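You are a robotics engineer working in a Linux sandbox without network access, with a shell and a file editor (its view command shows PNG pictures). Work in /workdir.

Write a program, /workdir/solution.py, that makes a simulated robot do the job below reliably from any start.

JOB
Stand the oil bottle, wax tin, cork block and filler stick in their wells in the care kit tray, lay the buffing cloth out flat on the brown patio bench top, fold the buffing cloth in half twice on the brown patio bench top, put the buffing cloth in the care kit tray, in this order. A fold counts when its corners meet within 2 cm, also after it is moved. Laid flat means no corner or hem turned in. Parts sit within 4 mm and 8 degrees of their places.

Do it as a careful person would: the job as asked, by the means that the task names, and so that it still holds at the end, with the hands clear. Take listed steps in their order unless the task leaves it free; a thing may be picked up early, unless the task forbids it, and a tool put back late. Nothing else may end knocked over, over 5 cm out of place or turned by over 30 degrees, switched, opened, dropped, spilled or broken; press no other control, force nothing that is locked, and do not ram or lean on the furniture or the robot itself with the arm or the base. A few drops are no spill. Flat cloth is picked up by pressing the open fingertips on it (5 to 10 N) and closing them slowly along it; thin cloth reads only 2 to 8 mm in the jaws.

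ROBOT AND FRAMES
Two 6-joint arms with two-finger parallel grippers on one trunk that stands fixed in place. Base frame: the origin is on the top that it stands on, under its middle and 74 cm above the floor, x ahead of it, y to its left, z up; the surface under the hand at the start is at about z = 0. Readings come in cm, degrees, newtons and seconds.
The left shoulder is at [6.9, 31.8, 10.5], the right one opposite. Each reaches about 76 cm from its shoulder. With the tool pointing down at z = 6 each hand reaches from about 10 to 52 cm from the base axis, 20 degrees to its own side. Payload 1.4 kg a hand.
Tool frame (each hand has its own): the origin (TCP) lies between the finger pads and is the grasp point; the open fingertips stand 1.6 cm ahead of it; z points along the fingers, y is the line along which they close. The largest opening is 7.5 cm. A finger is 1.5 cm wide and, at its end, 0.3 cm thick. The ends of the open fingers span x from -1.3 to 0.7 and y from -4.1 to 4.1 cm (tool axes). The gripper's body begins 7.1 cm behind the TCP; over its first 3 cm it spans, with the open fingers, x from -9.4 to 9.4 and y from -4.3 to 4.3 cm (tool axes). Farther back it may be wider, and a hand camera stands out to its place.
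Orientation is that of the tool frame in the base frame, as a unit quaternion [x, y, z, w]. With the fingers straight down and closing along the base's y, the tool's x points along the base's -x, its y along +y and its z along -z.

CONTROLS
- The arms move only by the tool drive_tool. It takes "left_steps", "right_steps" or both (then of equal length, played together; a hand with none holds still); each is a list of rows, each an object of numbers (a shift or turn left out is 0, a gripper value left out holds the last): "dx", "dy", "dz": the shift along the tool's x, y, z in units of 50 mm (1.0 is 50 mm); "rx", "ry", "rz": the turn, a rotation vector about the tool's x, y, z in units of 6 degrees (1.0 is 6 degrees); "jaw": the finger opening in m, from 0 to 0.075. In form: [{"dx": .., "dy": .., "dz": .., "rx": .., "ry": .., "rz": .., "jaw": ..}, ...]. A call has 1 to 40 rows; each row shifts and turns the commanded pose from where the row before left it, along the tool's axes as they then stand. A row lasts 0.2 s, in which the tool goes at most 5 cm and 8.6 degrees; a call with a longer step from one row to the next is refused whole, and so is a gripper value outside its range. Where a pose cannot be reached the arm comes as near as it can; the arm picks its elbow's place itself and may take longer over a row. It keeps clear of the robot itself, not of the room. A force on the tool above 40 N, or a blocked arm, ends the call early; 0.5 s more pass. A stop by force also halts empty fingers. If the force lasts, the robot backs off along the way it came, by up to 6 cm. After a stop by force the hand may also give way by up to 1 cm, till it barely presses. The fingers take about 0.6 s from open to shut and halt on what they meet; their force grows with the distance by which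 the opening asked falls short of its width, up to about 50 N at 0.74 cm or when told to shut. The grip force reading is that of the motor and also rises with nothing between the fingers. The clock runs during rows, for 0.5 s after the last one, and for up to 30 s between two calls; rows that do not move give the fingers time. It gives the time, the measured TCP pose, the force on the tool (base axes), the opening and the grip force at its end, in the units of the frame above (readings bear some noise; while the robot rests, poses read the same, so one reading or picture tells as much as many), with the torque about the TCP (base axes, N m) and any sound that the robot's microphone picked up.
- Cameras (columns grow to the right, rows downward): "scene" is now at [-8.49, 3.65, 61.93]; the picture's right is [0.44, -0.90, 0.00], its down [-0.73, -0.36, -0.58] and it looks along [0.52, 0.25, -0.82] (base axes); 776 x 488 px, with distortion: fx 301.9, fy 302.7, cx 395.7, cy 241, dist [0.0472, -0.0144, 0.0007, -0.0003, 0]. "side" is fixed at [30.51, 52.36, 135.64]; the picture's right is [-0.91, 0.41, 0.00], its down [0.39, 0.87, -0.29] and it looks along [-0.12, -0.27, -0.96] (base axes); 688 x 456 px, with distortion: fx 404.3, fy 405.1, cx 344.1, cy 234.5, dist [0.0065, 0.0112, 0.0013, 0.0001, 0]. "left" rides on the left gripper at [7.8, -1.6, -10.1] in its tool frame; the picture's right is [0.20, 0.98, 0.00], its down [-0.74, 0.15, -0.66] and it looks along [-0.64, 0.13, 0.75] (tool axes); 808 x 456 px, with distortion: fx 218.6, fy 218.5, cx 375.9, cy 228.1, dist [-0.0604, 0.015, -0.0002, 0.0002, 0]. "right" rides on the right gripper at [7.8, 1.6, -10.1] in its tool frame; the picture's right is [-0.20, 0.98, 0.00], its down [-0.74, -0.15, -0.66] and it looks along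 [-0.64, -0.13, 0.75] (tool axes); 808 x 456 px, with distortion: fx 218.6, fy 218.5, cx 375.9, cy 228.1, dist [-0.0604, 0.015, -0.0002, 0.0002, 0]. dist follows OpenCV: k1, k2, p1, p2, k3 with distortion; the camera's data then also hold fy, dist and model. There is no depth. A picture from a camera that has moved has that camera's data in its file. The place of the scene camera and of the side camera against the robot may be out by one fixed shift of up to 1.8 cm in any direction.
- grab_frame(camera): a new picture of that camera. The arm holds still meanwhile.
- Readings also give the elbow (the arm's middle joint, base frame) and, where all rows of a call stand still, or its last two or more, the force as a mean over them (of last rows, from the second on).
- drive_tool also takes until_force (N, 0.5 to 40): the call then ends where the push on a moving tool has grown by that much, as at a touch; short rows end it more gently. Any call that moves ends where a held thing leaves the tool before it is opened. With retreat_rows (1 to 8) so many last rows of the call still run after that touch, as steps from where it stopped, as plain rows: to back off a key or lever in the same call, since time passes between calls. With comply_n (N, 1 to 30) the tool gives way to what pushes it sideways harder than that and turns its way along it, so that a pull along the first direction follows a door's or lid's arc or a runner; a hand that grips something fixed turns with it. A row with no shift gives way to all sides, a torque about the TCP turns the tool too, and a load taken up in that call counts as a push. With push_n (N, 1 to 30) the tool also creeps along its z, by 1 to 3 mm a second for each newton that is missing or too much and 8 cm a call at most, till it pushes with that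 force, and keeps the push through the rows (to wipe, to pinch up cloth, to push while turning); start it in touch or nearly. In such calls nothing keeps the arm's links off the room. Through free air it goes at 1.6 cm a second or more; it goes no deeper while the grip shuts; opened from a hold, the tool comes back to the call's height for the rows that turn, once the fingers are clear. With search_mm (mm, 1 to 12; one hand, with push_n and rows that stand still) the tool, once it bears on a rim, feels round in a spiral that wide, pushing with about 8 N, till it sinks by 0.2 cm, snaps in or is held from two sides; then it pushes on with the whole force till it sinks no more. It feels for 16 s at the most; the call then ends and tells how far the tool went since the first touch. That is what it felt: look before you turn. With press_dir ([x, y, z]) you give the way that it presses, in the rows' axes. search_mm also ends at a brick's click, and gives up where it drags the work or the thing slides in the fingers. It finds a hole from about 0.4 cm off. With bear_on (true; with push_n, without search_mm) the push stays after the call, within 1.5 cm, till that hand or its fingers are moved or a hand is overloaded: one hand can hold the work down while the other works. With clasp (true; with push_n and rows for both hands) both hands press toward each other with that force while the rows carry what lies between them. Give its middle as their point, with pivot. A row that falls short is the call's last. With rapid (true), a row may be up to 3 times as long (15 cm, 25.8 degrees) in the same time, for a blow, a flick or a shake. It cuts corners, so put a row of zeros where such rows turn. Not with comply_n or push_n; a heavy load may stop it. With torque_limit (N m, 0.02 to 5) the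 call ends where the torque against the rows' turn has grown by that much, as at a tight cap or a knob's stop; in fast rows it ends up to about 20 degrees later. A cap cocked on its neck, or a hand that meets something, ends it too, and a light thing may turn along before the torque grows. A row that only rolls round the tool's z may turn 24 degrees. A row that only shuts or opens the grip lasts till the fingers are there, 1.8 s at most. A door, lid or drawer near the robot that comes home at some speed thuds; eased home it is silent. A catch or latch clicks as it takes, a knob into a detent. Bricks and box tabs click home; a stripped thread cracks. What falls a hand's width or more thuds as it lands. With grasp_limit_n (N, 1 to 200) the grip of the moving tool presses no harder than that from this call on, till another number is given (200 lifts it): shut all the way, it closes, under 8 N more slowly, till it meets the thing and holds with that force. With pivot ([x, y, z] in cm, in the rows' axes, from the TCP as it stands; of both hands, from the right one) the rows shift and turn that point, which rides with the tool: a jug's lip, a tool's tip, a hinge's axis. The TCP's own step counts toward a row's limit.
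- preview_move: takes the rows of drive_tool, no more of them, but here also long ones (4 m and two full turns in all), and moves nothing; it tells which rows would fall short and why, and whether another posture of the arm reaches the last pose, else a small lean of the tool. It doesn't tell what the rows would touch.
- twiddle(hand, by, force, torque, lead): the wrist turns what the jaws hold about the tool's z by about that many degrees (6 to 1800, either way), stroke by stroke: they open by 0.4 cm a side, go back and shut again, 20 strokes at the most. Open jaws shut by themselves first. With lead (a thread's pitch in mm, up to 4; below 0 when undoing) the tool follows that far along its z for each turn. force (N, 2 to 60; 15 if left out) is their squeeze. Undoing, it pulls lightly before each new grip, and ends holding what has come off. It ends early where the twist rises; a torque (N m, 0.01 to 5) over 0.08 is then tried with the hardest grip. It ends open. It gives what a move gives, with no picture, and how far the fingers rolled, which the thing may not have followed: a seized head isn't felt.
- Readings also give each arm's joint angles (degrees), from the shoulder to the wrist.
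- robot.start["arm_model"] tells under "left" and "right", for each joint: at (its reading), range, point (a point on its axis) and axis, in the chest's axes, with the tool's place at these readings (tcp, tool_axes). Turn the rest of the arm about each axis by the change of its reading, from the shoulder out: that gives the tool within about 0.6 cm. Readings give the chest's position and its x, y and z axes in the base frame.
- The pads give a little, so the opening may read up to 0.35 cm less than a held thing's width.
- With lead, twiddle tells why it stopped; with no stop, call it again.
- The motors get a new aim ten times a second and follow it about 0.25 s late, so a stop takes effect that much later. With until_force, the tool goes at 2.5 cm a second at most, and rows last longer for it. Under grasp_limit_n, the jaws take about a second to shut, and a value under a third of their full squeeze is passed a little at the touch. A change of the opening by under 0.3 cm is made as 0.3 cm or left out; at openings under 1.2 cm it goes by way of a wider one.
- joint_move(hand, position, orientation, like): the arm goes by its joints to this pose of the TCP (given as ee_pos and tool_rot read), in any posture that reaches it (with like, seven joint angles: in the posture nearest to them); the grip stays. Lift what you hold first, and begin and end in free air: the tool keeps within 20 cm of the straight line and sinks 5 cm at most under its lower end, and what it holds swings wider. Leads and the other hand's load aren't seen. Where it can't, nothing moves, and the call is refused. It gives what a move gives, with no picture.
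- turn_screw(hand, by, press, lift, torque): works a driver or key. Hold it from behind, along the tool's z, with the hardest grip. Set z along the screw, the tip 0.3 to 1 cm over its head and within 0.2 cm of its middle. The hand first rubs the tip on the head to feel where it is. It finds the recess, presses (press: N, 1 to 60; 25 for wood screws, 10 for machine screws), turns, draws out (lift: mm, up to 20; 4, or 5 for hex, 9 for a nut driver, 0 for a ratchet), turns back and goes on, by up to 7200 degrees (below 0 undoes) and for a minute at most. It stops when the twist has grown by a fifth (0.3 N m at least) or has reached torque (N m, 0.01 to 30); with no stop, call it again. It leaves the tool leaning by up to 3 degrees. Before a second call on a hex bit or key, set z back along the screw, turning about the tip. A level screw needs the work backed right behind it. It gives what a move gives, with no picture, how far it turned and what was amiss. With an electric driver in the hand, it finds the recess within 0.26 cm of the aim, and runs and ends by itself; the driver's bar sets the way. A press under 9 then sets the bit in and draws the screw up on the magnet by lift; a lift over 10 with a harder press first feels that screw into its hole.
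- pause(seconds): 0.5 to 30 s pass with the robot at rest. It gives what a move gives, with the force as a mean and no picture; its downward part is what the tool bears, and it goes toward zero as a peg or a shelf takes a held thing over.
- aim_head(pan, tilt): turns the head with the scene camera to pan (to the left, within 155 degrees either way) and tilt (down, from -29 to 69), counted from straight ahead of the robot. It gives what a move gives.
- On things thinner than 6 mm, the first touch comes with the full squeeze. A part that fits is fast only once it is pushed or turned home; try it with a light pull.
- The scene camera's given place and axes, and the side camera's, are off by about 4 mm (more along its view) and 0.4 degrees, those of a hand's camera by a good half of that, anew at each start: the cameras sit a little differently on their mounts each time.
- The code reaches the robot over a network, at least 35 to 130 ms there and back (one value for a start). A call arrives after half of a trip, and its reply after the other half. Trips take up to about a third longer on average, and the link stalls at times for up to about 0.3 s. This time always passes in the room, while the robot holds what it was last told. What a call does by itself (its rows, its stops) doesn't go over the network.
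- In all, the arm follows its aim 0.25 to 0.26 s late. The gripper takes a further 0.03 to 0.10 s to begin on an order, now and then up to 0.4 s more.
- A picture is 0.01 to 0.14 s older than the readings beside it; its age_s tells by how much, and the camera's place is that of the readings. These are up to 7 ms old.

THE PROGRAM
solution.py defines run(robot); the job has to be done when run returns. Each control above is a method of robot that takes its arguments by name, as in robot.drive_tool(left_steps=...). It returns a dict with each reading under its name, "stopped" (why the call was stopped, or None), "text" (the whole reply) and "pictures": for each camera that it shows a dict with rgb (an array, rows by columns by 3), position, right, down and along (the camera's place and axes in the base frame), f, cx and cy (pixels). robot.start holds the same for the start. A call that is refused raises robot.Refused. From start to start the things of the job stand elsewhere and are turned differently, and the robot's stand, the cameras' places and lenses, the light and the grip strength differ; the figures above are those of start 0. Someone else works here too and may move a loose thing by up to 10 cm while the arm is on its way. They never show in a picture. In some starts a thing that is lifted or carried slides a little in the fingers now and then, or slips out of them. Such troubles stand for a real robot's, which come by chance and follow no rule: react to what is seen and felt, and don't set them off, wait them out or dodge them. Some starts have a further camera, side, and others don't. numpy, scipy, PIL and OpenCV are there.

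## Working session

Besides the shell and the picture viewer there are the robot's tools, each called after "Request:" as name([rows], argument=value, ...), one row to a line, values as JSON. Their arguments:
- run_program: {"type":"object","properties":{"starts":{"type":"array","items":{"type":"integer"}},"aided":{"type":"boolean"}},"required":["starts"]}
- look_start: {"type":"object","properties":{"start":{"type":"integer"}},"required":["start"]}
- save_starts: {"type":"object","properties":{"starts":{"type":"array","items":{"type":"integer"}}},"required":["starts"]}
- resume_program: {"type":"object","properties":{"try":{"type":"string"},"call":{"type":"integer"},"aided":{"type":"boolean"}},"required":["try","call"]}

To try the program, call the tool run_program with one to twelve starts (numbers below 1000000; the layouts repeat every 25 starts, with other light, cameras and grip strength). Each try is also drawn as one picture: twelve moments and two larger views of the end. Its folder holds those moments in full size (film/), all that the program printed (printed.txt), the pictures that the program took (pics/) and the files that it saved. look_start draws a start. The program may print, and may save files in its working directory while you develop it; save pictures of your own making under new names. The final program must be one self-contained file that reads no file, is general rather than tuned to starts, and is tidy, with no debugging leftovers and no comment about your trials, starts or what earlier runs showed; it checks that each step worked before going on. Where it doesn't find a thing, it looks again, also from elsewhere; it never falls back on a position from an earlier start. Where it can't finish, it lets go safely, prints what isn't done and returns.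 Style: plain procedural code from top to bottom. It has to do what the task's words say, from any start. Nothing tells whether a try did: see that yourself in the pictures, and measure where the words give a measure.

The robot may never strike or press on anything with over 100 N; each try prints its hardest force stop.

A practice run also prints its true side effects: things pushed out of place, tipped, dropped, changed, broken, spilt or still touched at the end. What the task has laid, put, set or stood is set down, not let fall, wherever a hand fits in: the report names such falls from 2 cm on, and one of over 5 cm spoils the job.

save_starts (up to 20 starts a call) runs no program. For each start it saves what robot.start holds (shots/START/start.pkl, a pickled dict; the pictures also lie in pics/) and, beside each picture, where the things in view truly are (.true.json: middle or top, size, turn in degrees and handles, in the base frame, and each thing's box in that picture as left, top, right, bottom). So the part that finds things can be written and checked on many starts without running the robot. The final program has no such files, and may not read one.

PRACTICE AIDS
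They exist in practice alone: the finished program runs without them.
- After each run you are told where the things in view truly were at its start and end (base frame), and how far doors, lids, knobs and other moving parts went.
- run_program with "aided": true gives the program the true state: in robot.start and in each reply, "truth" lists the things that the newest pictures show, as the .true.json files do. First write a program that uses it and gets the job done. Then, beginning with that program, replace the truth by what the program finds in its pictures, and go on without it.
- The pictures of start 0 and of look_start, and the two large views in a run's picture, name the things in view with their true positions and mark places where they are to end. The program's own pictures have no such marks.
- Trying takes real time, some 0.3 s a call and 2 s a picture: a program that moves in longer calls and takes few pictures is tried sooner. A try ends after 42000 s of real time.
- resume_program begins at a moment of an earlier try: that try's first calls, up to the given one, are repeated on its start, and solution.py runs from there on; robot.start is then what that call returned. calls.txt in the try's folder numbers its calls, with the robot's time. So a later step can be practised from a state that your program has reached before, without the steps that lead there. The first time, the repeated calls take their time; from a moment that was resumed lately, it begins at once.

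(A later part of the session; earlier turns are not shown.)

```bash
cd /workdir/dev; cat src/00_head.py src/40_motion.py; cat build.py; cat dbg.py; cat x_all.py
```

```text
"""Stock the care kit tray: stand four parts in their wells, then flatten, fold and stow the cloth.

Lengths are in cm and angles in degrees, in the robot's base frame unless said otherwise.
"""
import itertools
import math
import re
from types import SimpleNamespace

import cv2
import numpy as np
from scipy import ndimage
from scipy.optimize import least_squares
from scipy.spatial.transform import Rotation

HANDS = ("left", "right")
UP = np.array([0.0, 0.0, 1.0])
DOWN = np.diag([-1.0, 1.0, -1.0])

# The arms: pan, shoulder, elbow, wrist pitch, wrist side and roll.
ARM_BASE = {"left": np.array([6.0, 30.0, 10.5]), "right": np.array([6.0, -30.0, 10.5])}
SHOULDER_OUT, UPPER_ARM, WRIST_LINK = 2.0, 26.4, 7.4
FOREARM = np.array([24.5, 0.0, 6.0])
TOOL_OFFSET = np.array([4.4, 0.0, 16.63])
FINGERTIP = np.array([0.1, 0.0, 1.6])
JOINT_LOW = np.array([-148.0, -88.0, -68.0, -178.0, -88.0, -118.0])
JOINT_HIGH = np.array([148.0, 118.0, 57.0, -2.0, 88.0, 118.0])
STRETCHED = -46.0
# The room that the arms keep between their generously drawn outlines: in general, and while they work hand in hand.
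BERTH, CLOSE_BERTH = 1.2, -5.0
FRICTION_LAG = np.array([0.37, 1.12, 0.86, 0.78, 0.7, 0.74])
STIFFNESS = np.array([80.0, 80.0, 80.0, 10.0, 10.0, 10.0])
# How far out an arm may be: its joints' zeros, its base's place, and its camera's place and aim.
ERROR_SPREAD = np.array([1.5, 1.5, 2.0, 2.5, 2.5, 4.0] + [2.0] * 3 + [0.15] * 3 + [0.3] * 3)
# Tool poses from which a hand's camera sees the tray: offset from the tray, pitch, side tilt and roll.
CALIBRATION_VIEWS = {
    "left": (((0, 4, 20), 22, 0, 0), ((12, -4, 19), 27, 0, 0), ((8, 8, 19), 22, 0, -40),
             ((-2, -12, 20), 25, 0, 50), ((-6, 0, 18), 15, 20, 0)),
    "right": (((0, -14, 22), 35, 0, 0), ((-10, -14, 20), 22, 0, 0), ((-12, -8, 22), 30, 0, -40),
              ((6, -20, 20), 27, 0, 50), ((6, -24, 24), 35, 30, 40)),
}

# The tray, in its own frame: the origin is under its middle, x points to the rack with the wells.
TRAY_HALF, TRAY_HEIGHT, TRAY_FLOOR, RACK_TOP = (16.5, 12.8), 3.6, 0.6, 2.3
BAY_CENTRE, BAY_HALF = np.array([-3.93, 0.0]), (11.94, 12.17)
RACK_CENTRE, RACK_HALF = np.array([12.2, 0.0]), (3.67, 12.17)
TRAY_WALLS = (((-16.19, 0), (0.31, 12.8)), ((8.27, 0), (0.26, 12.8)), ((16.19, 0), (0.31, 12.8)),
              ((0, -12.49), (16.5, 0.31)), ((0, 12.49), (16.5, 0.31)))

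# Colours against the bench's, as logarithms (brightness when lit from above, red over green, green over blue),
# and how loosely they hold: steel mirrors what is round it.
AMBER, BROWN, BLACK = (-0.1, 0.2, 0.3, 1), (-0.1, 0.02, 0.13, 1), (-0.35, -0.25, -0.25, 1)
STEEL, YELLOW, CORK = (0.15, -0.22, -0.12, 2.2), (0.31, -0.07, 0.7, 1), (0.25, -0.03, 0.11, 1)
GREY, GREEN, ORANGE = (0.5, -0.19, -0.17, 1), (0.1, -0.3, -0.16, 1), (0.24, 0.02, 0.16, 1)
SHADE = np.array([-0.75, 0.07, 0.06])
# The parts in the order of the job. A size is a radius or two half sides; grip is how far above the foot
# the fingers end; sure is the score from which a sighting counts.
# A profile runs from the foot to the top's middle: share of the size, height, colour from there on.
PARTS = (
    SimpleNamespace(name="oil bottle", size=(1.95,), height=10.4, grip=4.0, sure=0.95, well=(2.08,), seat=np.array([12.28, -8.85]),
                    profile=((1, 0, BROWN), (1, 7.25, AMBER), (0.59, 8.55, BLACK), (0.59, 10.4, BLACK), (0, 10.4, None))),
    SimpleNamespace(name="wax tin", size=(2.7,), height=3.8, grip=2.05, sure=1.0, well=(2.83,), seat=np.array([12.28, -2.23]),
                    profile=((1, 0, STEEL), (1, 3.8, None), (0.91, 3.8, YELLOW), (0, 3.8, None))),
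    SimpleNamespace(name="cork block", size=(2.8, 1.8), height=3.8, grip=2.05, sure=1.25, well=(2.95, 1.95), seat=np.array([12.28, 5.02]),
                    profile=((1, 0, CORK), (1, 3.8, CORK), (0, 3.8, None))),
    SimpleNamespace(name="filler stick", size=(0.9,), height=6.8, grip=4.3, sure=1.05, well=(1.03,), seat=np.array([12.28, 9.84]),
                    profile=((1, 0, GREY), (1, 2.0, GREEN), (1, 4.35, ORANGE), (1, 6.8, ORANGE), (0, 6.8, None))),
)
GRIP_FORCE, GRIP_SLACK, RELEASE_SLACK = 40.0, 2.4, 1.0
CLOTH_SIDE, FOLDED_SIDE, PINCH_OPENING, RIDGE_OPENING, ARCH_OPENING, SIDE_OPENING = 35.0, 17.5, 4.0, 4.4, 6.4, 4.5
# How much may seem to be missing at a corner that isn't turned in.
CORNER_GAP = 1.3
# Where the halved cloth lies for the second fold, and how hard the fingers bear down to move more than its top layer.
STRIP_PLACE, LAYERS_FORCE, SCOOP_FORCE = np.array([42.0, -19.0]), 12.0, 6.0
# How far from the middle of its fold, towards the loose corners, the folded cloth is carried.
FOLD_GRIP = 4.5
# How hanging cloth is brought down, in shares of the way and of the height: onto the bench, or over its edge.
SWOOP = (0, 0.11, 0.4, 0.69, 0.89, 0.99, 1), (1, 0.91, 0.74, 0.54, 0.3, 0.1, 0)
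DRAG = (0, 0, 0.14, 0.55, 0.84, 1), (1, 0.33, 0.32, 0.26, 0.08, 0)
# --------------------------------------------------------------------------- moving


class Trouble(Exception):
    """A step didn't go as planned; its text says how."""


def read_pose(reading, hand):
    return np.array(reading[hand + "_ee_pos"], float), Rotation.from_quat(reading[hand + "_tool_rot"]).as_matrix()


def note(job, reading):
    """Keep the readings of a reply."""
    job.reading = reading
    for hand, side in zip(HANDS, (-1, 1)):
        j = reading[hand + "_joint angles"]
        job.q[hand] = np.array([side * j[0], j[1], j[3] - 90, j[4] - 90, -side * (j[5] - 90), -side * j[6]])


def tool(job, hand):
    return true_pose(job, hand, job.q[hand])


def width(job, hand):
    return job.reading[hand + "_width"]


def reachable(job, hand, pose):
    return joints_for(job, hand, pose) is not None


def row_between(a, b):
    shift, turn = a[1].T @ (b[0] - a[0]) / 5, rotvec(a[1].T @ b[1]) / 6
    return dict(zip(("dx", "dy", "dz", "rx", "ry", "rz"), np.r_[shift, turn].round(6).tolist()))


def steps_between(a, b, step, turn):
    return max(norm(b[0] - a[0]) / step, norm(rotvec(a[1].T @ b[1])) / turn)


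def drive(job, rows, **options):
    """Play rows; gives why the call was stopped or fell short, and then the arms are commanded to where they are."""
    try:
        note(job, job.robot.drive_tool(**{hand + "_steps": steps for hand, steps in rows.items()}, **options))
    except job.robot.Refused as refusal:
        raise Trouble(refusal)
    problem = job.reading["stopped"] or next((line for line in job.reading["text"].splitlines() if "out of reach" in line), None)
    if problem:
        job.command.update({hand: read_pose(job.reading, hand) for hand in (HANDS if job.reading["stopped"] else rows)})
    return problem


def send(job, commands, jaws=None, **options):
    """Play equally long lists of commanded poses, splitting the steps that are too long for a row.

    jaws gives a hand's opening, or a list of openings for its steps. Cloth that shifts between the fingers
    stops a call as a lost thing does; then the rest is played on.
    """
    count, openings = len(next(iter(commands.values()))), {hand: np.atleast_1d(opening) for hand, opening in (jaws or {}).items()}
    poses, hands, done, stops = {hand: commands.get(hand, [job.command[hand]] * count) for hand in HANDS}, list(commands), 0, 0
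    while done < count:
        rows, steps, last = {hand: [] for hand in hands}, [], dict(job.command)
        for k in range(done, count):
            pieces = 1 + int(max(steps_between(last[hand], poses[hand][k], 4.8, 8.3) for hand in hands))
            if len(steps) + pieces > 40 and steps:
                break
            steps += [k] * pieces
            for hand in hands:
                between = [blend(last[hand], poses[hand][k], piece / pieces) for piece in range(pieces + 1)]
                rows[hand] += [row_between(a, b) for a, b in zip(between, between[1:])]
                last[hand] = poses[hand][k]
                if hand in openings and (k < len(openings[hand]) or stops and k == done):
                    rows[hand][-pieces]["jaw"] = min(float(openings[hand][min(k, len(openings[hand]) - 1)]), 7.5) / 100
        previous, job.command, done = job.command, last, steps[-1] + 1
        try:
            problem = drive(job, rows, **options)
        except Trouble:
            job.command = previous
            raise
        if problem:
            row = re.search(r"row (\d+).*held thing left", problem)
            if not row or not job.on_cloth or stops > 8:
                raise Trouble(problem)
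            hands, done, stops = HANDS, steps[min(int(row[1]), len(steps)) - 1], stops + 1


def give(hand, q, force):
    """How far the soft joints give way when the fingertips bear down with a force."""
    tips = [tip_of(forward(hand, q + 0.1 * step))[2] for step in np.r_[np.zeros((1, 6)), np.eye(6)]]
    return np.degrees(force * np.degrees((np.array(tips[1:]) - tips[0]) / 0.1) / 100 / STIFFNESS)


def keeps_apart(job, paths):
    """Whether the arms keep their berth along these paths, or at least come no nearer than they are."""
    least = min(job.berth, arm_gap(job, job.q) - 0.3)
    return all(arm_gap(job, {**job.q, **dict(zip(paths, step))}) > least for step in zip(*paths.values()))


def follow(job, paths, jaws=None, forces=None, **options):
    """Take the joints through equally long paths, each command leading by the joint's friction.

    forces tells for each hand and step how hard the fingertips are to bear down.
    """
    if not keeps_apart(job, paths):
        raise Trouble("the arms would meet")
    commands = {}
    for hand, path in paths.items():
        previous, commanded = job.q[hand], inverse(hand, job.command[hand])
        lead = 0 if commanded is None else np.clip(commanded - previous, -FRICTION_LAG, FRICTION_LAG)
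        commands[hand] = []
        for k, q in enumerate(path):
            aim = q - give(hand, q, forces[hand][k]) if forces else q
            moves = np.abs(aim - previous) > 0.04
            lead, previous = np.where(moves, np.sign(aim - previous) * FRICTION_LAG, lead), np.where(moves, aim, previous)
            commands[hand].append(forward(hand, aim + lead))
    send(job, commands, jaws, **options)


def learn_drift(job, hand, q, share=0.25):
    """After a free move to these joint angles, correct what the arm is believed to be commanded to."""
    wanted, reached = forward(hand, q), forward(hand, job.q[hand])
    miss = np.r_[reached[0] - wanted[0], rotvec(reached[1] @ wanted[1].T)]
    job.command[hand] = nudge(job.command[hand], miss * max(share, 0.8 * (norm(miss[:3]) > 0.6)))
    return norm(miss[:3])


def eased(length):
    """Shares of a way of so many full steps, with shorter steps at both ends."""
    speeds = np.r_[0.35, 0.7, np.ones(max(0, math.ceil(length - 1.8))), 0.6, 0.3] if length > 1 else np.ones(2)
    return np.cumsum(speeds) / speeds.sum()


def must_reach(job, hand, pose):
    q = joints_for(job, hand, pose, -8)
    if q is None:
        raise Trouble(f"the {hand} hand can't reach {pose[0].round(1)}")
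    return np.clip(q, JOINT_LOW, JOINT_HIGH)


def glide(job, routes, step=2.5, jaws=None):
    """Move the hands in straight lines through their routes' poses, in step with each other."""
    routes = {hand: [tool(job, hand), *route] for hand, route in routes.items()}
    legs = np.max([[steps_between(a, b, step, 6) + 1e-6 for a, b in zip(route, route[1:])] for route in routes.values()], axis=0)
    marks = np.interp(eased(legs.sum()) * legs.sum(), np.r_[0, np.cumsum(legs)], np.arange(len(legs) + 1))
    places = [(min(int(mark), len(legs) - 1), mark) for mark in marks]
    follow(job, {hand: [must_reach(job, hand, blend(route[leg], route[leg + 1], mark - leg)) for leg, mark in places]
                 for hand, route in routes.items()}, jaws)


def joint_paths(job, routes, step=3.5):
    """Paths that turn each joint evenly from one pose of a route to the next, in step with each other."""
    stops = {hand: np.array([job.q[hand], *(must_reach(job, hand, pose) for pose in route)]) for hand, route in routes.items()}
    legs = 1e-6
    for hand, qs in stops.items():
        poses = [[forward(hand, q) for q in np.linspace(a, b, 5)] for a, b in zip(qs, qs[1:])]
        legs = np.maximum(legs, [4 * max(steps_between(a, b, step, 7) for a, b in zip(leg, leg[1:])) for leg in poses])
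    marks = eased(legs.sum()) * legs.sum()
    return {hand: np.array([np.interp(marks, np.r_[0, np.cumsum(legs)], joint) for joint in qs.T]).T
            for hand, qs in stops.items()}


def raised(job, hand, pose, height):
    """The pose lifted till the fingertips are at least at that height; close to its foot, the arm has to go outward for that."""
    tip = tip_of(pose)
    point = round_base(hand, max(norm((tip - ARM_BASE[hand])[:2]), 0.8 * height), bearing(hand, tip), height)
    return pose if tip[2] >= height else nearest_pose(job, hand, point, pose[1], joints_for(job, hand, pose))


def spare_room(job, hand, path, opening):
    """By how much a path clears everything beyond the berth that is wanted; that is less near its two ends."""
    poses = [true_pose(job, hand, q) for q in (job.q[hand], *path)]
    tips, room = np.array([tip_of(pose) for pose in poses]), clearance(job, hand, poses, opening)
    spare = []
    for values, wanted in ((room, 2.5), (tips[:, 2], 6.0)):
        allowed = [values[end] - 0.3 + 0.4 * np.linalg.norm(tips[:, :2] - tips[end, :2], axis=1) for end in (0, -1)]
        spare.append((values - np.minimum(wanted, np.min(allowed, axis=0))).min())
    return min(spare)


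def travel(job, goals, jaws=None):
    """Take the hands to their goals through free air, going as high as it takes to clear everything."""
    options = []
    for height in (0, 8, 10.5, 13, 16, 20, 25, 30):
        paths = joint_paths(job, {hand: [raised(job, hand, pose, height * share) for pose, share in (
            (tool(job, hand), 0.5), (tool(job, hand), 1), (goal, 1), (goal, 0.5), (goal, 0))] for hand, goal in goals.items()})
        options.append((min(spare_room(job, hand, path, max(width(job, hand), (jaws or {}).get(hand, 0)))
                            for hand, path in paths.items()), paths))
        if options[-1][0] >= 0:
            break
    spare, paths = max(options, key=lambda option: option[0])
    if spare < -1.2:
        raise Trouble("there is no free way for the hand")
    if len(goals) == 2 and not keeps_apart(job, paths):
        for hand in HANDS if keeps_apart(job, {"left": paths["left"]}) else HANDS[::-1]:
            travel(job, {hand: goals[hand]}, jaws and {hand: jaws[hand]})
        return
    follow(job, paths, jaws)
    if max(learn_drift(job, hand, path[-1]) for hand, path in paths.items()) > 3.5:
        raise Trouble("a hand didn't get to its place")


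def carry(job, routes, axes=None, step=2.5):
    """Move the fingertips in straight lines through points, the tools keeping as near as they can to these axes."""
    poses = {hand: [] for hand in routes}
    for hand, route in routes.items():
        start, q = tool(job, hand), job.q[hand]
< truncated lines 286-305 >
...ems()}, openings, **options)


def bearing(hand, point):
    return heading(point[:2] - ARM_BASE[hand][:2])


def round_base(hand, radius, angle, z):
    return at_height(ARM_BASE[hand][:2] + radius * direction(angle), z)


def within_reach(job, hand, pose, margin=4.0):
    """The pose, with the tool tipped outward by as little as it takes for the arm to get there."""
    axis = -rot_z(bearing(hand, pose[0]))[:, 1]
    for tip in np.arange(0, 100, 1.5):
        tipped = pose[0], rot(axis * tip) @ pose[1]
        if joints_for(job, hand, tipped, margin) is not None:
            return tipped
    raise Trouble(f"the {hand} hand can't reach {pose[0].round(1)}")


def nearest_pose(job, hand, tip, axes, q=None):
    """The pose with the fingertips at a point whose axes come as near to these as the arm allows without going straight."""
    exact = joints_for(job, hand, tip_pose(tip, axes), 7)
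    if exact is not None and exact[2] > STRETCHED:
        return tip_pose(tip, axes)
    low, high = joint_low(tip[2] + 1.6) + 7, JOINT_HIGH - 7
    q = np.array([bearing(hand, tip), 20, -10, -60, 0, 0]) if q is None else np.clip(q, low + 0.1, high - 0.1)

    def misfit(q):
        pose = true_pose(job, hand, q)
        out = (pose[0] - pose[1] @ TOOL_OFFSET - ARM_BASE[hand])[:2] @ direction(q[0])
        return np.r_[(tip_of(pose) - tip) * 60, rotvec(pose[1] @ axes.T), 30 * max(0, 5 - out), 2 * max(0, STRETCHED - q[2])]

    pose = true_pose(job, hand, least_squares(misfit, q, bounds=(low, high), max_nfev=40, ftol=1e-4).x)
    if norm(tip_of(pose) - tip) > 0.5:
        raise Trouble(f"the {hand} hand can't reach {np.round(tip, 1)}")
    return pose


def easy_pose(job, hand, point, roll=0.0, pitch=0.0):
    """The tool at a point, tipped outward by that pitch or as much more as it takes to get there."""
    point = np.asarray(point, float)
    return within_reach(job, hand, (point, rot_z(bearing(hand, point)) @ rot_y(-pitch) @ rot_z(roll) @ DOWN))


def rest_pose(job, hand, angle=None):
    """Raised and turned outward, clear of the work and of the scene camera's view of it."""
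    angle = (55 if hand == "left" else -70) if angle is None else angle
    return easy_pose(job, hand, at_height(ARM_BASE[hand][:2] + 30 * direction(angle), 24), pitch=30)


def park(job, hands=HANDS):
    away = {hand: rest_pose(job, hand) for hand in hands if norm(rest_pose(job, hand)[0] - tool(job, hand)[0]) > 3}
    if away:
        travel(job, away)
import glob,sys
src='\n\n'.join(open(f).read().rstrip('\n')+'\n' for f in sorted(glob.glob('/workdir/dev/src/*.py')))
open('/workdir/dev/core.py','w').write(src)
if 'final' in sys.argv: open('/workdir/solution.py','w').write(src)
"""dev helpers: truth, logging"""
import os,sys,pickle,time,core
from core import *
np.set_printoptions(precision=2,suppress=True,linewidth=200)
def start_no(): return int(os.getcwd().split('start')[-1])
LOGF=None
def log(*a,**k):
    global LOGF
    if LOGF is None: LOGF=open('log.txt','w')
    print(*a,file=LOGF,flush=True,**k)
class Spy:
    """wraps robot: remembers truth, keeps pictures"""
    def __init__(s,robot): s.r=robot; s.start=robot.start; s.Refused=robot.Refused; s.truth={t['name']:t for t in robot.start.get('truth') or []}; s.n=0; s.pics=[]; s.calls=0; s.t0=time.time(); s.cmd={h:read_pose(robot.start,h) for h in HANDS}; s.moves=[]
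    def __getattr__(s,name):
        f=getattr(s.r,name)
        def g(**kw):
            r=f(**kw); s.calls+=1
            if name=='drive_tool':
                for h in HANDS:
                    if h+'_steps' not in kw: continue
                    Q=[]
                    for w in kw[h+'_steps']:
                        s.cmd[h]=compose(s.cmd[h],(5*np.array([w.get(k,0) for k in('dx','dy','dz')]),rot(6*np.array([w.get(k,0) for k in('rx','ry','rz')])))); Q.append(inverse(h,s.cmd[h]))
                    if r['stopped']: s.cmd[h]=read_pose(r,h)
                    s.moves.append((h,Q,inverse(h,read_pose(r,h)),r['stopped'],s.calls))
            if name=='grab_frame':
                s.n+=1; s.truth.update({t['name']:t for t in r.get('truth') or []}); s.seen=[t['name'] for t in r.get('truth') or []]
            elif r.get('stopped'): log('STOPPED',name,r['stopped'][:170])
            elif name=='drive_tool' and 'out of reach' in r['text']: log('SHORT',[l for l in r['text'].splitlines() if 'out of reach' in l],[np.round(r[h+'_ee_pos']).tolist() for h in HANDS],[np.round(r[h+'_joint angles']).tolist() for h in HANDS])
            return r
        return g
_look=core.look
def look(job,camera,tag=''):
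    v=_look(job,camera); v.cam=camera; v.tag=tag; v.truth=dict(job.robot.truth); v.reading={k:x for k,x in job.reading.items() if k not in('pictures','text','truth','arm_model')}; v.arms={h:job.q[h].copy() for h in HANDS}
    w=SimpleNamespace(**vars(v)); os.makedirs('v',exist_ok=True); w.file=f'v/{len(job.robot.pics):03d}.png'; cv2.imwrite(w.file,v.rgb,[cv2.IMWRITE_PNG_COMPRESSION,1]); w.rgb=None; w.hidden=np.packbits(v.hidden); w.call=job.robot.calls
    job.robot.pics.append(w); return v
core.look=look
def dump(job):
    job.trace=job.hook=None
    pickle.dump((SimpleNamespace(**{k:v for k,v in vars(job).items() if k!='robot'}),job.robot.pics),open('views.pkl','wb'))
def load(run,keep=None):
    job,V=pickle.load(open(f'/workdir/runs/{run}/views.pkl','rb')); V=[v for v in V if not keep or keep(v)]; job.trace=print
    for v in V:
        v.rgb=cv2.imread(f'/workdir/runs/{run}/{v.file}') if hasattr(v,'file') else cv2.imdecode(v.png,1); v.hidden=np.unpackbits(v.hidden)[:v.rgb[:,:,0].size].reshape(v.rgb.shape[:2])>0
    return job,V
def keep(job,name): pickle.dump(SimpleNamespace(**{k:v for k,v in vars(job).items() if k not in('robot','reading','trace','hook')}),open(f'job_{name}.pkl','wb')); log('KEEP',name,'calls',job.robot.calls,'t',job.reading['time'])
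def restore(robot,run,name):
    job=pickle.load(open(f'/workdir/runs/{run}/job_{name}.pkl','rb')); job.robot=robot; job.trace=log; job.failed_spots=[]; job.hook=lambda name:cloth(job,'h '+name); note(job,robot.start); job.load=getattr(job,'load',dict.fromkeys(HANDS,np.zeros((0,3)))); return job
def miss(job,hand,pose):
    p,R=tool(job,hand); return p-pose[0],rotvec(R@pose[1].T)
def cloth(job,tag,cam='scene'):
    look(job,cam,tag); return truth_log(job,tag)
def truth_log(job,tag):
    t=job.robot.truth['buffing cloth']; C=np.array(t['own_corners'])
    log('CLOTH',tag,'' if 'buffing cloth' in job.robot.seen else 'STALE',C.tolist(),t['lies_open'],'t',job.reading['time'],'calls',job.robot.calls)
    return C
def tag(job,name): job.robot.pics[-1].tag=name
def spread(C): return round(max(norm(a[:2]-b[:2]) for a in C for b in C),1)
def wrap_fn(name,after=None,before=None):
    f=getattr(core,name)
    def g(*a,**k):
        if before: before(*a,**k)
        r=f(*a,**k)
        if after: after(r,*a,**k)
        return r
    setattr(core,name,g); globals()[name]=g
def _take(job,shape,spots,**k):
    [v for v in job.robot.pics if v.cam=='scene'][-1].spots=spots
wrap_fn('take',before=_take)
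def _pinched(r,job,spots,*a,**k):
    for h,p in spots.items(): log('  pinch',h,tip_of(p)[:2].round(1),'yaw',round(heading(p[1][:,1])-90),'tilt',round(math.degrees(math.acos(-p[1][2,2]))),'off',(tip_of(tool(job,h))-tip_of(p)).round(1),'w',width(job,h))
wrap_fn('pinch',_pinched)
def _pressed(r,job,spots,force,*a,**k):
    log('  press',force,*[((tip_of(tool(job,h))-tip_of(p)).round(1),job.reading[h+'_force']) for h,p in spots.items()])
wrap_fn('press',_pressed)
def true_parts(job,seated=True):
    for part in PARTS:
        job.places[part.name]=compose(job.tray,(at_height(part.seat,.6),np.eye(3)))

def parts_from_truth(job):
    for part in PARTS:
        for n,t in job.robot.truth.items():
            if n.endswith(part.name): job.places[part.name]=(at_height(t['centre'],t['foot_top_z'][0]),rot_z(t['yaw']+90))
def state(job,name):
    shape=see_cloth(job); t=job.robot.truth['buffing cloth']['lies_open']; tag(job,f'{name} {t} {shape.cover:.2f}'); C=truth_log(job,name)
    if shape.cover>.7 or name[0]!='s':
        q=four_sides(shape); log('  quad',q.corners.round(1).tolist(),'sides',q.sides.round(1),'gaps',q.gaps.round(1)); shape.quad=q
    if name[0]!='s':
        D=np.linalg.norm(C[:,None]-C,axis=-1); log('  pairs',np.sort(D[np.triu_indices(4,1)]).round(1))
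    return shape,t
def guarded(f):
    def run(robot):
        import traceback
        box=[]
        try: f(Spy(robot),box)
        except Exception as e: log('FAILED',traceback.format_exc()[-900:])
        finally:
            if box: dump(box[0])
    return run
def end_job(robot,run):
    job=pickle.load(open(f'/workdir/runs/{run}/views.pkl','rb'))[0]; job.robot=robot; job.trace=log; note(job,robot.start); return job
def corners(job): return np.array(job.robot.truth['buffing cloth']['own_corners'])
def closeup(job,hand,point,tag,yaw=None,z=7):
    yaw=bearing(hand,point) if yaw is None else yaw
    p=at_height(np.array(point[:2])-3*direction(yaw),z)
    travel(job,{hand:nearest_pose(job,hand,p,attitude(yaw,10),job.q[hand])},{hand:7.5}); note(job,job.robot.pause(seconds=.5)); look(job,hand,tag); return truth_log(job,tag)
def dist(job,tag,cam='scene'):
    C=cloth(job,tag,cam); log('  d01 d12 d23 d30 d02 d13',[float(round(norm(C[i]-C[j]),1)) for i,j in ((0,1),(1,2),(2,3),(3,0),(0,2),(1,3))]); return C
def take_at(job,pts,yaws=None):
    spots={h:pinch_pose(job,h,np.array(p[:2]),(yaws or {}).get(h,0)) for h,p in pts.items()}
    travel(job,{h:above(p,4) for h,p in spots.items()},dict.fromkeys(spots,4)); pinch(job,spots); return spots
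def rapid(job,hands,offsets):
    rows={}
    for h in hands:
        base=job.command[h]; poses=[base]+[(base[0]+np.array(o[:3],float),rot(np.array(o[3:6] if len(o)>3 else (0,0,0),float))@base[1]) for o in offsets]
        rows[h]=[row_between(a,b) for a,b in zip(poses,poses[1:])]; job.command[h]=poses[-1]
    drive(job,rows,rapid=True)
def jshake(job,hands,dqs):
    rows={}
    for h in hands:
        q=inverse(h,job.command[h]); poses=[job.command[h]]+[forward(h,q+np.array(d,float)) for d in dqs]
        rows[h]=[row_between(a,b) for a,b in zip(poses,poses[1:])]; job.command[h]=poses[-1]
    t=job.reading['time']; drive(job,rows,rapid=True); log('  shake took',round(job.reading['time']-t,1),len(dqs),[l for l in job.reading['text'].split('\n') if 'reach' in l or 'stop' in l])
def variant():
    import fcntl
    with open('/workdir/dev/queue.txt','r+') as f:
        fcntl.flock(f,fcntl.LOCK_EX); L=f.read().splitlines(); f.seek(0); f.truncate(); f.write('\n'.join(L[1:]))
    log('VARIANT',L[0]); return SimpleNamespace(**eval('dict(%s)'%L[0]))
def flat108(robot,box):
    job=restore(robot,'042_start108','parts'); box.append(job)
    travel(job,{h:above(rest_pose(job,h),1) for h in HANDS})
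    return job,state(job,'s5')[0]
def pairs(job,tag,cam='scene',P=((0,1),(3,2))):
    look(job,cam,tag); C=corners(job); log('PAIRS',tag,*[(C[j]-C[i]).round(1) for i,j in P],'z',C[:,2],'tips',*[tip_of(tool(job,h)).round(1) for h in HANDS],'w',[width(job,h) for h in HANDS],'' if 'buffing cloth' in job.robot.seen else 'STALE'); return C
def move_tips(job,routes,axes,step=2.5): carry(job,routes,axes,step)
def half108(robot,box,run='052_start108'):
    job=end_job(robot,run); box.append(job); job.hook=lambda n:None
    job.command={h:read_pose(robot.start,h) for h in HANDS}
    for k in range(2): travel(job,{h:above(rest_pose(job,h),1-k) for h in HANDS})
    return job,state(job,'f1')[0]
LIMIT=[1500]
def save(job): pickle.dump(SimpleNamespace(**{k:v for k,v in vars(job).items() if k not in('robot','reading','trace','hook')}),open(f'job_{job.robot.calls}.pkl','wb'))
def hooks(job):
    job.trace=log; count=itertools.count()
    def hook(name,shape=None):
        if name in('open','in','deep','shut','lshut','arc','swept','end'):
            if name=='open': tag(job,name); C=corners(job); o=np.argsort(-C[:,0]); job.order=[*sorted(o[:2],key=lambda k:C[k,2]),*sorted(o[2:],key=lambda k:-C[k,2])]
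            else:
                if name in('lshut','arc','swept'): look(job,'left',name)
                look(job,'right',name)
            C=corners(job)[job.order]; t=tip_of(tool(job,'right')); save(job); log('  call',job.robot.calls)
            return log('#',name.ljust(6),'B',C[0],'rel',*(C[1:]-C[0]).round(1),'MAX %.1f'%max(norm(a-b) for a in C for b in C),'| held-tip',*(C[2:]-t).round(1),'z %.1f'%t[2],'w',[width(job,h) for h in HANDS],'' if 'buffing cloth' in job.robot.seen else 'STALE')
        if name in('sshut','sin'): look(job,'left',name)
        if shape is None: look(job,'scene')
        t=job.robot.truth['buffing cloth']; C=np.array(t['own_corners']); D=np.sort(np.linalg.norm(C[:,None]-C,axis=-1)[np.triu_indices(4,1)]).round(1); k=next(count)
        s=f"@{k} {name} call {job.robot.calls} t {job.reading['time']:.0f} open {t['lies_open']}"+('' if 'buffing cloth' in job.robot.seen else ' STALE')
        if shape is not None:
            s+=f' cover {shape.cover:.2f}'
            if name!='flat' or shape.cover>.8: q=four_sides(shape); s+=f' sides {q.sides.round(1)} gaps {q.gaps.round(1)}'+(f' shear {q.shear:.1f}' if shape.cover>.8 else '')
            pickle.dump(SimpleNamespace(**{k:v for k,v in vars(job).items() if k not in('robot','reading','trace','hook')}),open(f'job_{job.robot.calls}.pkl','wb'))
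        if name!='flat': s+=f' pairs {D} w {[width(job,h) for h in HANDS]}'
        if name=='flat' and job.reading['time']>LIMIT[0]: log(s); raise KeyError('time')
        log(s); log('   C',C.tolist()); [v for v in job.robot.pics if v.cam=='scene'][-1].tag=f"{name}{k} {t['lies_open']}"
    job.hook=hook
def resume(robot,box,run,call):
    job=pickle.load(open(f'/workdir/runs/{run}/job_{call}.pkl','rb')); job.robot=robot; job.aim=getattr(job,'aim',dict.fromkeys(HANDS,np.zeros(3))); job.on_cloth=True; job.berth=1.2; job.edge=getattr(job,'edge',job.tray[0][0]+29.5); note(job,robot.start); box.append(job); hooks(job); return job
import sys; sys.path.insert(0,'/workdir/dev')
from dbg import *
def peek(job,name,views):
    p=corners(job).mean(0)
    for k,(yaw,pitch,back,z) in enumerate(views):
        try:
            travel(job,{'right':nearest_pose(job,'right',at_height(p[:2]-back*direction(yaw),z),attitude(yaw,pitch),job.q['right'])},{'right':7.5}); note(job,job.robot.pause(seconds=.5)); look(job,'right',f'{name}{k}')
        except Trouble as t: log('peek',t)
    park(job)
@guarded
def run(robot,box):
    B=core.begin
    def begin(r): job=B(r); box.append(job); hooks(job); return job
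    core.begin=begin; core.print=log
    S=core.stand_in_well
    def stand(job,part): S(job,part); log('DONE',part.name,job.reading['time'],robot.calls)
    core.stand_in_well=stand
    wrap_fn('fold_again',lambda r,job,shape:peek(job,'pk',[(75,0,-2,2.5),(10,20,-1,2.5)]))
    wrap_fn('take_fold',before=lambda job,*a:peek(job,'pt',[(45,0,-3,2.5)]))
    core.run(robot); log('END',box[0].reading['time'],robot.calls)
    peek(box[0],'pb',[(55,0,-3,3.5)])
```

```bash
cd /workdir/dev; sed -n 200,232p src/40_motion.py; cat src/70_cloth.py src/72_pinch.py
```

```text
def carry(job, routes, axes=None, step=2.5):
    """Move the fingertips in straight lines through points, the tools keeping as near as they can to these axes."""
    poses = {hand: [] for hand in routes}
    for hand, route in routes.items():
        start, q = tool(job, hand), job.q[hand]
        points = np.array([tip_of(start), *route], float)
        for along in np.arange(1, 3 * len(route) + 1) / 3:
            tip = np.array([np.interp(along, np.arange(len(points)), values) for values in points.T])
            wanted = blend(start, (start[0], axes[hand]), min(1.0, along / min(2, len(route))))[1] if axes else start[1]
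            poses[hand].append(nearest_pose(job, hand, tip, wanted, q))
            q = must_reach(job, hand, poses[hand][-1])
    follow(job, joint_paths(job, poses, step))


def come_to(job, goals, step=1.5):
    """Go straight to poses nearby, let the arms settle and learn how far they fall short."""
    glide(job, {hand: [pose] for hand, pose in goals.items()}, step)
    note(job, job.robot.pause(seconds=0.5))
    for hand, pose in goals.items():
        learn_drift(job, hand, must_reach(job, hand, pose), 0.5)


def set_jaws(job, openings, **options):
    """Open or shut the fingers of still hands through these lists of openings."""
    send(job, {hand: [job.command[hand]] * len(steps) for hand, steps in openings.items()}, openings, **options)


def bearing(hand, point):
    return heading(point[:2] - ARM_BASE[hand][:2])


# --------------------------------------------------------------------------- seeing the cloth


def yellowness(view):
    """Near 1 on the cloth, near 0 on wood and on white."""
    r, g, b = cv2.split(smooth(view, 0.7))
    return np.clip((g - b - 0.39 * (r - b)) / (g + b + 12) / 0.16, 0, 1) * (r > 0.9 * g)


def cloth_hue(view):
    """Like yellowness, but for close views, in which the cloth turns pale where it is seen at a slant."""
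    r, g, b = cv2.split(smooth(view, 0.7))
    hue, sure = (g - b) / (np.abs(r - b) + 6), yellowness(view) > 0.9
    return np.clip(1 + (hue - (np.median(hue[sure]) if sure.any() else 0.7)) / 0.24, 0, 1) * (g - b > 0.14 * (g + b))


def cloth_shape(job, view, z=0.2, cell=0.2):
    """The largest yellow patch, the tin aside, mapped on the level z, or None. Its outline runs anticlockwise."""
    tin = PARTS[1]
    hide_part(view, tin, seat_pose(job, tin))
    ground = grid_points((-25, 75), (-75, 100), cell, z)
    yellow = sample(yellowness(view) * ~view.hidden, project(view, ground))
    on_pale_wood = inside(TRAY_HALF, (2, 0), place_points(invert(job.tray), ground), np.array([-3, -1.5]))
    mask = cv2.morphologyEx((yellow > np.where(on_pale_wood, 0.75, 0.5)).astype(np.uint8), cv2.MORPH_OPEN, np.ones((3, 3)))
    _, patches = cv2.connectedComponents(cv2.morphologyEx(mask, cv2.MORPH_CLOSE, np.ones((5, 5))))
    areas = np.bincount(patches.ravel(), ((yellow > 0.85) * (patches > 0)).ravel()) * cell ** 2
    if areas.max() < 30:
        return None
    contour = cv2.findContours((patches == areas.argmax()).astype(np.uint8), cv2.RETR_EXTERNAL, cv2.CHAIN_APPROX_NONE)[0][0]
    mask = cv2.drawContours(np.zeros_like(mask), [contour], 0, 1, -1)
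    points = ground[mask > 0][:, :2]
    return SimpleNamespace(outline=ground[contour[:, 0, 1], contour[:, 0, 0], :2], points=points, middle=points.mean(0),
                           cover=len(points) * (cell / CLOTH_SIDE) ** 2, cell=cell, origin=ground[0, 0, :2], level=z,
                           depth=cv2.distanceTransform(mask, cv2.DIST_L2, 5) * cell)


def depth_in(shape, points):
    """How far points lie inside the shape's outline."""
    return sample(shape.depth, ((points - shape.origin) / shape.cell)[..., ::-1])


def see_cloth(job):
    """Get the arms out of the way and look for the cloth: on the bench first, then to the sides."""
    park(job)
    shape = cloth_shape(job, look_towards(job, (36, -18)))
    if shape and shape.middle[1] < 25:
        return shape
    travel(job, {"left": rest_pose(job, "left", 0)})
    for place in ((10, 60), (30, 40), (30, -45)):
        shape = cloth_shape(job, look_towards(job, place))
        if shape:
            return shape
    raise Trouble("the cloth isn't in sight")


def bench_edge(job):
    """The x at which the reddish bench top ends ahead of the robot."""
    park(job)
    view, ground = look_towards(job, (36, -18)), grid_points((45, 75), (-36, -6), 0.25)
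    r, g, _ = cv2.split(smooth(view, 1.0))
    redness = np.median(sample(np.log((r + 3) / (g + 3)), project(view, ground)), axis=1)
    return ground[4 + np.argmax(redness[:-8] - redness[8:]), 0, 0]


def hem_pixels(view, yellow, points, normals, reach):
    """Which of these points of an outline have the cloth's edge within reach along their normals, and the edge's pixels."""
    pixels = project(view, points[:, None] + np.linspace(-reach, reach, 41)[:, None] * normals[:, None])
    inside = sample(yellow, pixels) > 0.5
    found = visible(view, pixels).all(1) & inside[:, :2].all(1) & ~inside[:, -2:].any(1)
    return found, project(view, points + ((inside.mean(1) - 0.5) * 2 * reach)[:, None] * normals)[found]


def aim_by_cloth(job, hand, shape):
    """Correct where the fingertips are reckoned to be, by the cloth's outline in the hand's picture."""
    job.errors[hand][6:9] -= job.aim[hand]
    job.aim[hand] = np.zeros(3)
    view, tip = look(job, hand), tip_of(tool(job, hand))
    reckoned, yellow, change = view.pose, cloth_hue(view), np.zeros(6)
    along = np.roll(shape.outline, -4, 0) - np.roll(shape.outline, 4, 0)
    normals = np.c_[along[:, 1], -along[:, 0], np.zeros(len(along))] / (np.linalg.norm(along, axis=1)[:, None] + 1e-9)
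    points = np.c_[shape.outline, np.full(len(along), shape.level)]
    near = np.flatnonzero(np.linalg.norm(points - tip, axis=1) < 27)[::4]
    for reach in (4.0, 2.4, 1.4, 1.0):
        found, pixels = hem_pixels(view, yellow, points[near], normals[near], reach)
        if found.sum() < 8:
            return
        seen, facing = points[near[found]], normals[near[found]]

        def misfit(change):
            view.pose = nudge(reckoned, change)
            off = ((on_plane(view, pixels, shape.level) - seen) * facing).sum(1)
            return np.r_[off / (0.15 + np.linalg.norm(seen - tip, axis=1) / 70), change / (0.6, 0.6, 0.5, 0.3, 0.3, 0.5)]

        change = least_squares(misfit, change, loss="soft_l1", max_nfev=15).x
        view.pose = nudge(reckoned, change)
    job.aim[hand] = at_height(compose(view.pose, compose(invert(reckoned), (tip, np.eye(3))))[0] - tip, 0)
    job.errors[hand][6:9] += job.aim[hand]
    job.trace("aim", hand, job.aim[hand], change[2:], found.sum(), round(np.median(np.abs(misfit(change))), 1))


def find_corner(job, hand, guess, outward):
    """Where a hand's camera sees a corner of the cloth whose two edges face these ways."""
    view, corner = look(job, hand), at_height(guess, 0.3)
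    yellow = cloth_hue(view)
    for reach, (facing, sideways) in itertools.product((4.2, 1.2), (outward, outward[::-1])):
        points = corner - np.linspace(1, 6, 13)[:, None] * sideways
        found, pixels = hem_pixels(view, yellow, points, np.tile(facing, (len(points), 1)), reach)
        job.trace("    edge", found.sum(), end="")
        if found.sum() > 2:
            corner = corner + facing * np.median((on_plane(view, pixels, 0.3) - corner) @ facing)
    job.trace("  corner", hand, ((corner - guess) @ np.transpose(outward)).round(2))
    return at_height(corner, 0)


def cloth_reach(job, hand, line):
    """How far the cloth reaches to the left and to the right of a line through the fingertips, by the hand's camera."""
    view, frame = look(job, hand), (at_height(tip_of(tool(job, hand)), 0.2), rot_z(line))
    band, yellow = grid_points((0, 4), (8, 23), 0.1) * (1 if hand == "left" else -1, 1, 1), cloth_hue(view)
    inside = [sample(yellow, project(view, place_points(frame, band * (1, side, 1)))) > 0.5 for side in (1, -1)]
    return [8 + 0.1 * np.median(np.cumprod(rows | np.roll(rows, -6, 1) & (np.arange(rows.shape[1]) < 140), 1).sum(1)) for rows in inside]


def sharp_corners(outline, most=125):
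    """Indices of the points where an outline turns a corner of at most so many degrees."""
    ahead, behind = np.roll(outline, -18, 0) - outline, np.roll(outline, 18, 0) - outline
    angles = np.degrees(np.arctan2(ahead[:, 0] * behind[:, 1] - ahead[:, 1] * behind[:, 0], (ahead * behind).sum(1))) % 360
    angles += np.arange(len(angles)) * 1e-6
    least = np.min([np.roll(angles, shift) for shift in range(-15, 16)], axis=0)
    return np.flatnonzero((angles == least) & (angles < most))


def stretches(outline, corners, first, way):
    """Stretches of an outline from one of its corners, one way round: where each ends, how far it bows, and if at a corner."""
    order = (first + way * np.arange(len(outline) // 2)) % len(outline)
    points = outline[order] - outline[first]
    lengths = np.linalg.norm(points, axis=1) + 1e-9
    inward = way * np.tril(points[:, None, 0] * points[:, 1] - points[:, None, 1] * points[:, 0]) / lengths[:, None]
    bows = np.maximum(-inward, inward / 2).max(1)
    ends = {*np.flatnonzero(np.isin(order, corners)), *(np.argmax(lengths > length) for length in (21, 24.5, 28, 31.5))}
    return [(outline[order[end]], bows[end], order[end] in corners) for end in ends if 19 < lengths[end] < CLOTH_SIDE + 3]


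def four_sides(shape):
    """The quadrilateral that fits a shape: its corners, anticlockwise from the far left, the sides that follow them,
    how much cloth is missing at each corner, and how far the far side is shifted to the left against the near one."""
    centre, size, angle = cv2.minAreaRect(shape.outline.astype(np.float32))
    corners = cv2.boxPoints((centre, size, angle)).astype(float)
    turn = wrap(angle, 90)
    corners = corners[np.argsort([(heading(corner - centre) - turn) % 360 for corner in corners])]
    for band in (4.0, 2.0, 1.2):
        lines = []
        for a, b in zip(corners, np.roll(corners, -1, 0)):
            along, out = (shape.outline - a) @ unit(b - a) / norm(b - a), (shape.outline - a) @ direction(heading(b - a) - 90)
            points = shape.outline[(np.abs(along - 0.5) < 0.42) & (np.abs(out) < band)]
            dx, dy, x, y = cv2.fitLine(np.r_[points, [a, b]].astype(np.float32), cv2.DIST_L1, 0, 0.01, 0.01).ravel()
            lines.append((-dy, dx, dy * x - dx * y))
        crossings = np.cross(np.roll(lines, 1, 0), lines)
        corners = crossings[:, :2] / crossings[:, 2:]
    tips = np.array([shape.outline[np.argsort(shape.outline @ unit(shape.middle - corner))[:3]].mean(0) for corner in corners])
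    return SimpleNamespace(corners=corners, sides=np.linalg.norm(np.roll(corners, -1, 0) - corners, axis=1),
                           gaps=np.linalg.norm(shape.points - corners[:, None], axis=-1).min(1),
                           shear=(norm(tips[0] - tips[2]) - norm(tips[1] - tips[3])) / math.sqrt(2))
# --------------------------------------------------------------------------- pinching the cloth


def pinch_pose(job, hand, point, yaw):
    """The most upright clear pose, short of a straight arm, with level fingertips on a point and the tool turned to a heading."""
    level, options = float(ground_level(job, at_height(point, 0))), []
    for pitch in range(-36, 41, 4):
        poses = [tip_pose(at_height(point, level + z), attitude(yaw, pitch)) for z in (0, 4)]
        joints = [joints_for(job, hand, pose, 6) for pose in poses]
        if all(q is not None for q in joints):
            options.append((abs(pitch - 1) + max(0, STRETCHED - joints[0][2]), poses))
    return next((poses[0] for _, poses in sorted(options, key=lambda option: option[0]) if clearance(job, hand, poses, 5).min() > 1.5), None)


def pinch_near(job, hand, shape, target, yaw, margin, skews):
    """The cost and pose of the best pinch near a point of the outline, with both fingertips well on the cloth.

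    skews gives the cost of each turn of the tool away from the heading yaw.
    """
    points = shape.points[np.linalg.norm(shape.points - target, axis=1) < 8]
    options = []
    for skew, cost in skews.items():
        across = direction(yaw + skew + 90) * PINCH_OPENING / 2
        fits = np.min([depth_in(shape, points + side * across) for side in (-1, 0, 1)], axis=0) > margin
        if fits.any():
            point = points[np.argmin(np.linalg.norm(points - target, axis=1) + 100 * ~fits)]
            pose = pinch_pose(job, hand, point, yaw + skew)
            if pose:
                failures = sum(norm(point - spot) < 2.5 for spot in job.failed_spots)
                options.append((cost + norm(point - target) + 5 * (1 + pose[1][2, 2]) + 4 * failures, pose))
    return min(options, key=lambda option: option[0], default=(math.inf, None))


def yaw_of(pose):
    return wrap(heading(pose[1][:, 1]) - 90)


def bear_down(job, spots, forces, heights=(), shares=(0.6, 1)):
    """Bring the fingertips down at these poses through these heights and press with growing shares of these forces."""
    follow(job, {hand: [must_reach(job, hand, above(pose, z)) for z in (*heights, *[0.1] * len(shares))] for hand, pose in spots.items()},
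           forces={hand: np.r_[np.zeros(len(heights)), shares] * forces[hand] for hand in spots})


def press(job, spots, forces):
    """Settle just over these poses, then put the fingertips down and press with these forces."""
    come_to(job, {hand: above(pose, 1.6) for hand, pose in spots.items()})
    bear_down(job, spots, forces, (1.2, 0.7, 0.3, 0.1), (0.2, 0.5, 0.8, 1))


def ease_off(job, spots, force):
    """Take the weight off pressed fingertips bit by bit before they rise, so that they don't drag the cloth along."""
    heights, shares = (0.1, 0.1, 0.1, 0.1, 0.5, 1.2, 2.2, 3.2, 4, 4), np.r_[0.7, 0.45, 0.2, np.zeros(7)]
    follow(job, {hand: [must_reach(job, hand, above(pose, z)) for z in heights] for hand, pose in spots.items()},
           forces=dict.fromkeys(spots, shares * force))


def shut_along(job, spots, force, opening, pressed=True):
    """Close the pressed fingertips slowly to an opening; should a call be stopped, press again and go on."""
    for _ in range(8):
        try:
            if not pressed:
                bear_down(job, spots, dict.fromkeys(spots, force))
            steps = 1 + int(max(width(job, hand) - opening for hand in spots) / 0.45)
            return set_jaws(job, {hand: np.linspace(width(job, hand), opening, steps + 1)[1:] if opening else [0] * 3
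                                  for hand in spots}, grasp_limit_n=200)
        except Trouble:
            pressed = False


def pinch(job, spots, force=7.0, gathered=1.3):
    """Press the open fingertips on the cloth at these poses and close them along it, easing off for the last squeeze."""
    press(job, spots, dict.fromkeys(spots, force))
    shut_along(job, spots, force, gathered)
    shut_along(job, spots, 4.0, 0, False)


def holds_cloth(job, hand):
    return 0.165 < width(job, hand) < 3


def let_go(job, hands, opening=PINCH_OPENING, rise=6.0):
    """Open the fingers and lift them off the cloth."""
    set_jaws(job, {hand: [opening] for hand in hands})
    carry(job, {hand: [tip_of(tool(job, hand)) + rise * UP] for hand in hands}, step=2)


def stroke(job, spots, shifts, jaws=None, force=3.0, rise=6.0):
    """Press the fingertips lightly on the cloth at these poses and slide them along the bench."""
    paths = {}
    for hand, pose in spots.items():
        poses = [pose] + [nearest_pose(job, hand, tip_of(pose) + at_height(share * shifts[hand], 0.1), pose[1], job.q[hand])
                          for share in np.linspace(0.2, 1, 5)]
        last = np.argmin(np.r_[clearance(job, hand, poses[1:], PINCH_OPENING + 0.5), 0] > 0.9)
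        paths[hand] = [must_reach(job, hand, poses[min(k, last)]) for k in range(1, 6)]
    follow(job, paths, jaws, dict.fromkeys(paths, [force] * 5))
    carry(job, {hand: [tip_of(tool(job, hand)) + rise * UP] for hand in spots}, step=2)


def hover(job, shape, spots, opening):
    """Take the hands over poses on the cloth, and let their cameras correct their aim by its shape, if that is given."""
    travel(job, {hand: above(pose, 4) for hand, pose in spots.items()}, dict.fromkeys(spots, opening))
    if shape:
        note(job, job.robot.pause(seconds=0.5))
        for hand in spots:
            aim_by_cloth(job, hand, shape)


def take(job, shape, spots, aim=True):
    """Pinch the cloth at these poses; a hand that comes up empty tries again a little further in."""
    job.failed_spots += [tip_of(pose)[:2] for pose in spots.values()]
    hover(job, shape if aim else None, spots, PINCH_OPENING)
    for attempt in range(1, 4):
        pinch(job, spots)
        spots = {hand: (pose[0] + at_height(0.6 * unit(shape.middle - tip_of(pose)[:2]), 0), pose[1])
                 for hand, pose in spots.items() if not holds_cloth(job, hand)}
        if not spots:
            return
        let_go(job, spots, PINCH_OPENING + 0.4 * attempt, 3.5)
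    raise Trouble("the fingers don't get hold of the cloth")


def landing_pose(job, hand, point, yaw):
    """A clear pose with level fingertips on a point, turned from this heading by as little as the arm needs."""
    for turn in sorted(range(-112, 113, 8), key=abs):
        pose = pinch_pose(job, hand, point, yaw + turn)
        if pose:
            return pose
    raise Trouble(f"the {hand} hand can't get down at {np.round(point, 1)}")


def lay_start(landing, way, height, swing=0.0):
    """Where the fingertips wait before they lay the cloth along a way that ends at the landing pose."""
    return tip_of(landing) + at_height(swing * unit(way) - way, height + swing / 4)


def draw_down(job, landings, way, height, swing=0.0, profile=SWOOP):
    """Draw the hanging cloth down along the bench; a swing back first makes its lower edge land further behind."""
    shares, levels = np.array(profile)
    curve = np.c_[np.outer(shares - 1, way), np.maximum(levels * height, 1.5)]
    lengths = np.r_[0, np.cumsum(np.linalg.norm(np.diff(curve, axis=0), axis=1))]
    marks = np.r_[np.arange(0 if swing else 2, lengths[-1] - 4, 3.9), lengths[-1] - np.array([3.5, 1.6, 0.5, 0])]
    offsets = [at_height(share * swing * unit(way) - way, height + swing / 4) for share in (0.62, 0.24) if swing]
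    offsets += list(np.array([np.interp(marks, lengths, values) for values in curve.T]).T)
    paths = {}
    for hand, landing in landings.items():
        start, paths[hand] = tool(job, hand), [job.q[hand]]
        for offset, share in zip(offsets, np.clip((np.arange(len(offsets)) - 1) / (len(offsets) - 4), 0, 1)):
            pose = nearest_pose(job, hand, tip_of(landing) + offset, blend(start, landing, share)[1], paths[hand][-1])
            paths[hand].append(must_reach(job, hand, pose))
    follow(job, {hand: path[1:] for hand, path in paths.items()})


def put_cloth_down(job):
    """After a mishap, lower what the hands may still hold, beside the tray or where they are, and get them clear."""
    for _ in range(4):
        tips = {hand: tip_of(tool(job, hand)) for hand in HANDS}
        high = {hand: tip for hand, tip in tips.items() if width(job, hand) < 3 and tip[2] > 6}
        try:
            if high:
                middle = np.mean(list(high.values()), axis=0)
                shift = at_height((36, -20) if len(high) == 2 or "right" in high else (30, left_lane(job) - 8), middle[2]) - middle
                shift *= middle[1] < 40
                carry(job, {hand: [tip + shift, at_height(tip + shift, 4)] for hand, tip in high.items()},
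                      {hand: attitude(bearing(hand, tip + shift), 20) for hand, tip in high.items()})
            low = [hand for hand in HANDS if width(job, hand) < 3 or tip_of(tool(job, hand))[2] < 3]
            return let_go(job, low) if low else None
        except Trouble:
            pass
    set_jaws(job, {hand: [PINCH_OPENING] for hand in HANDS})
```

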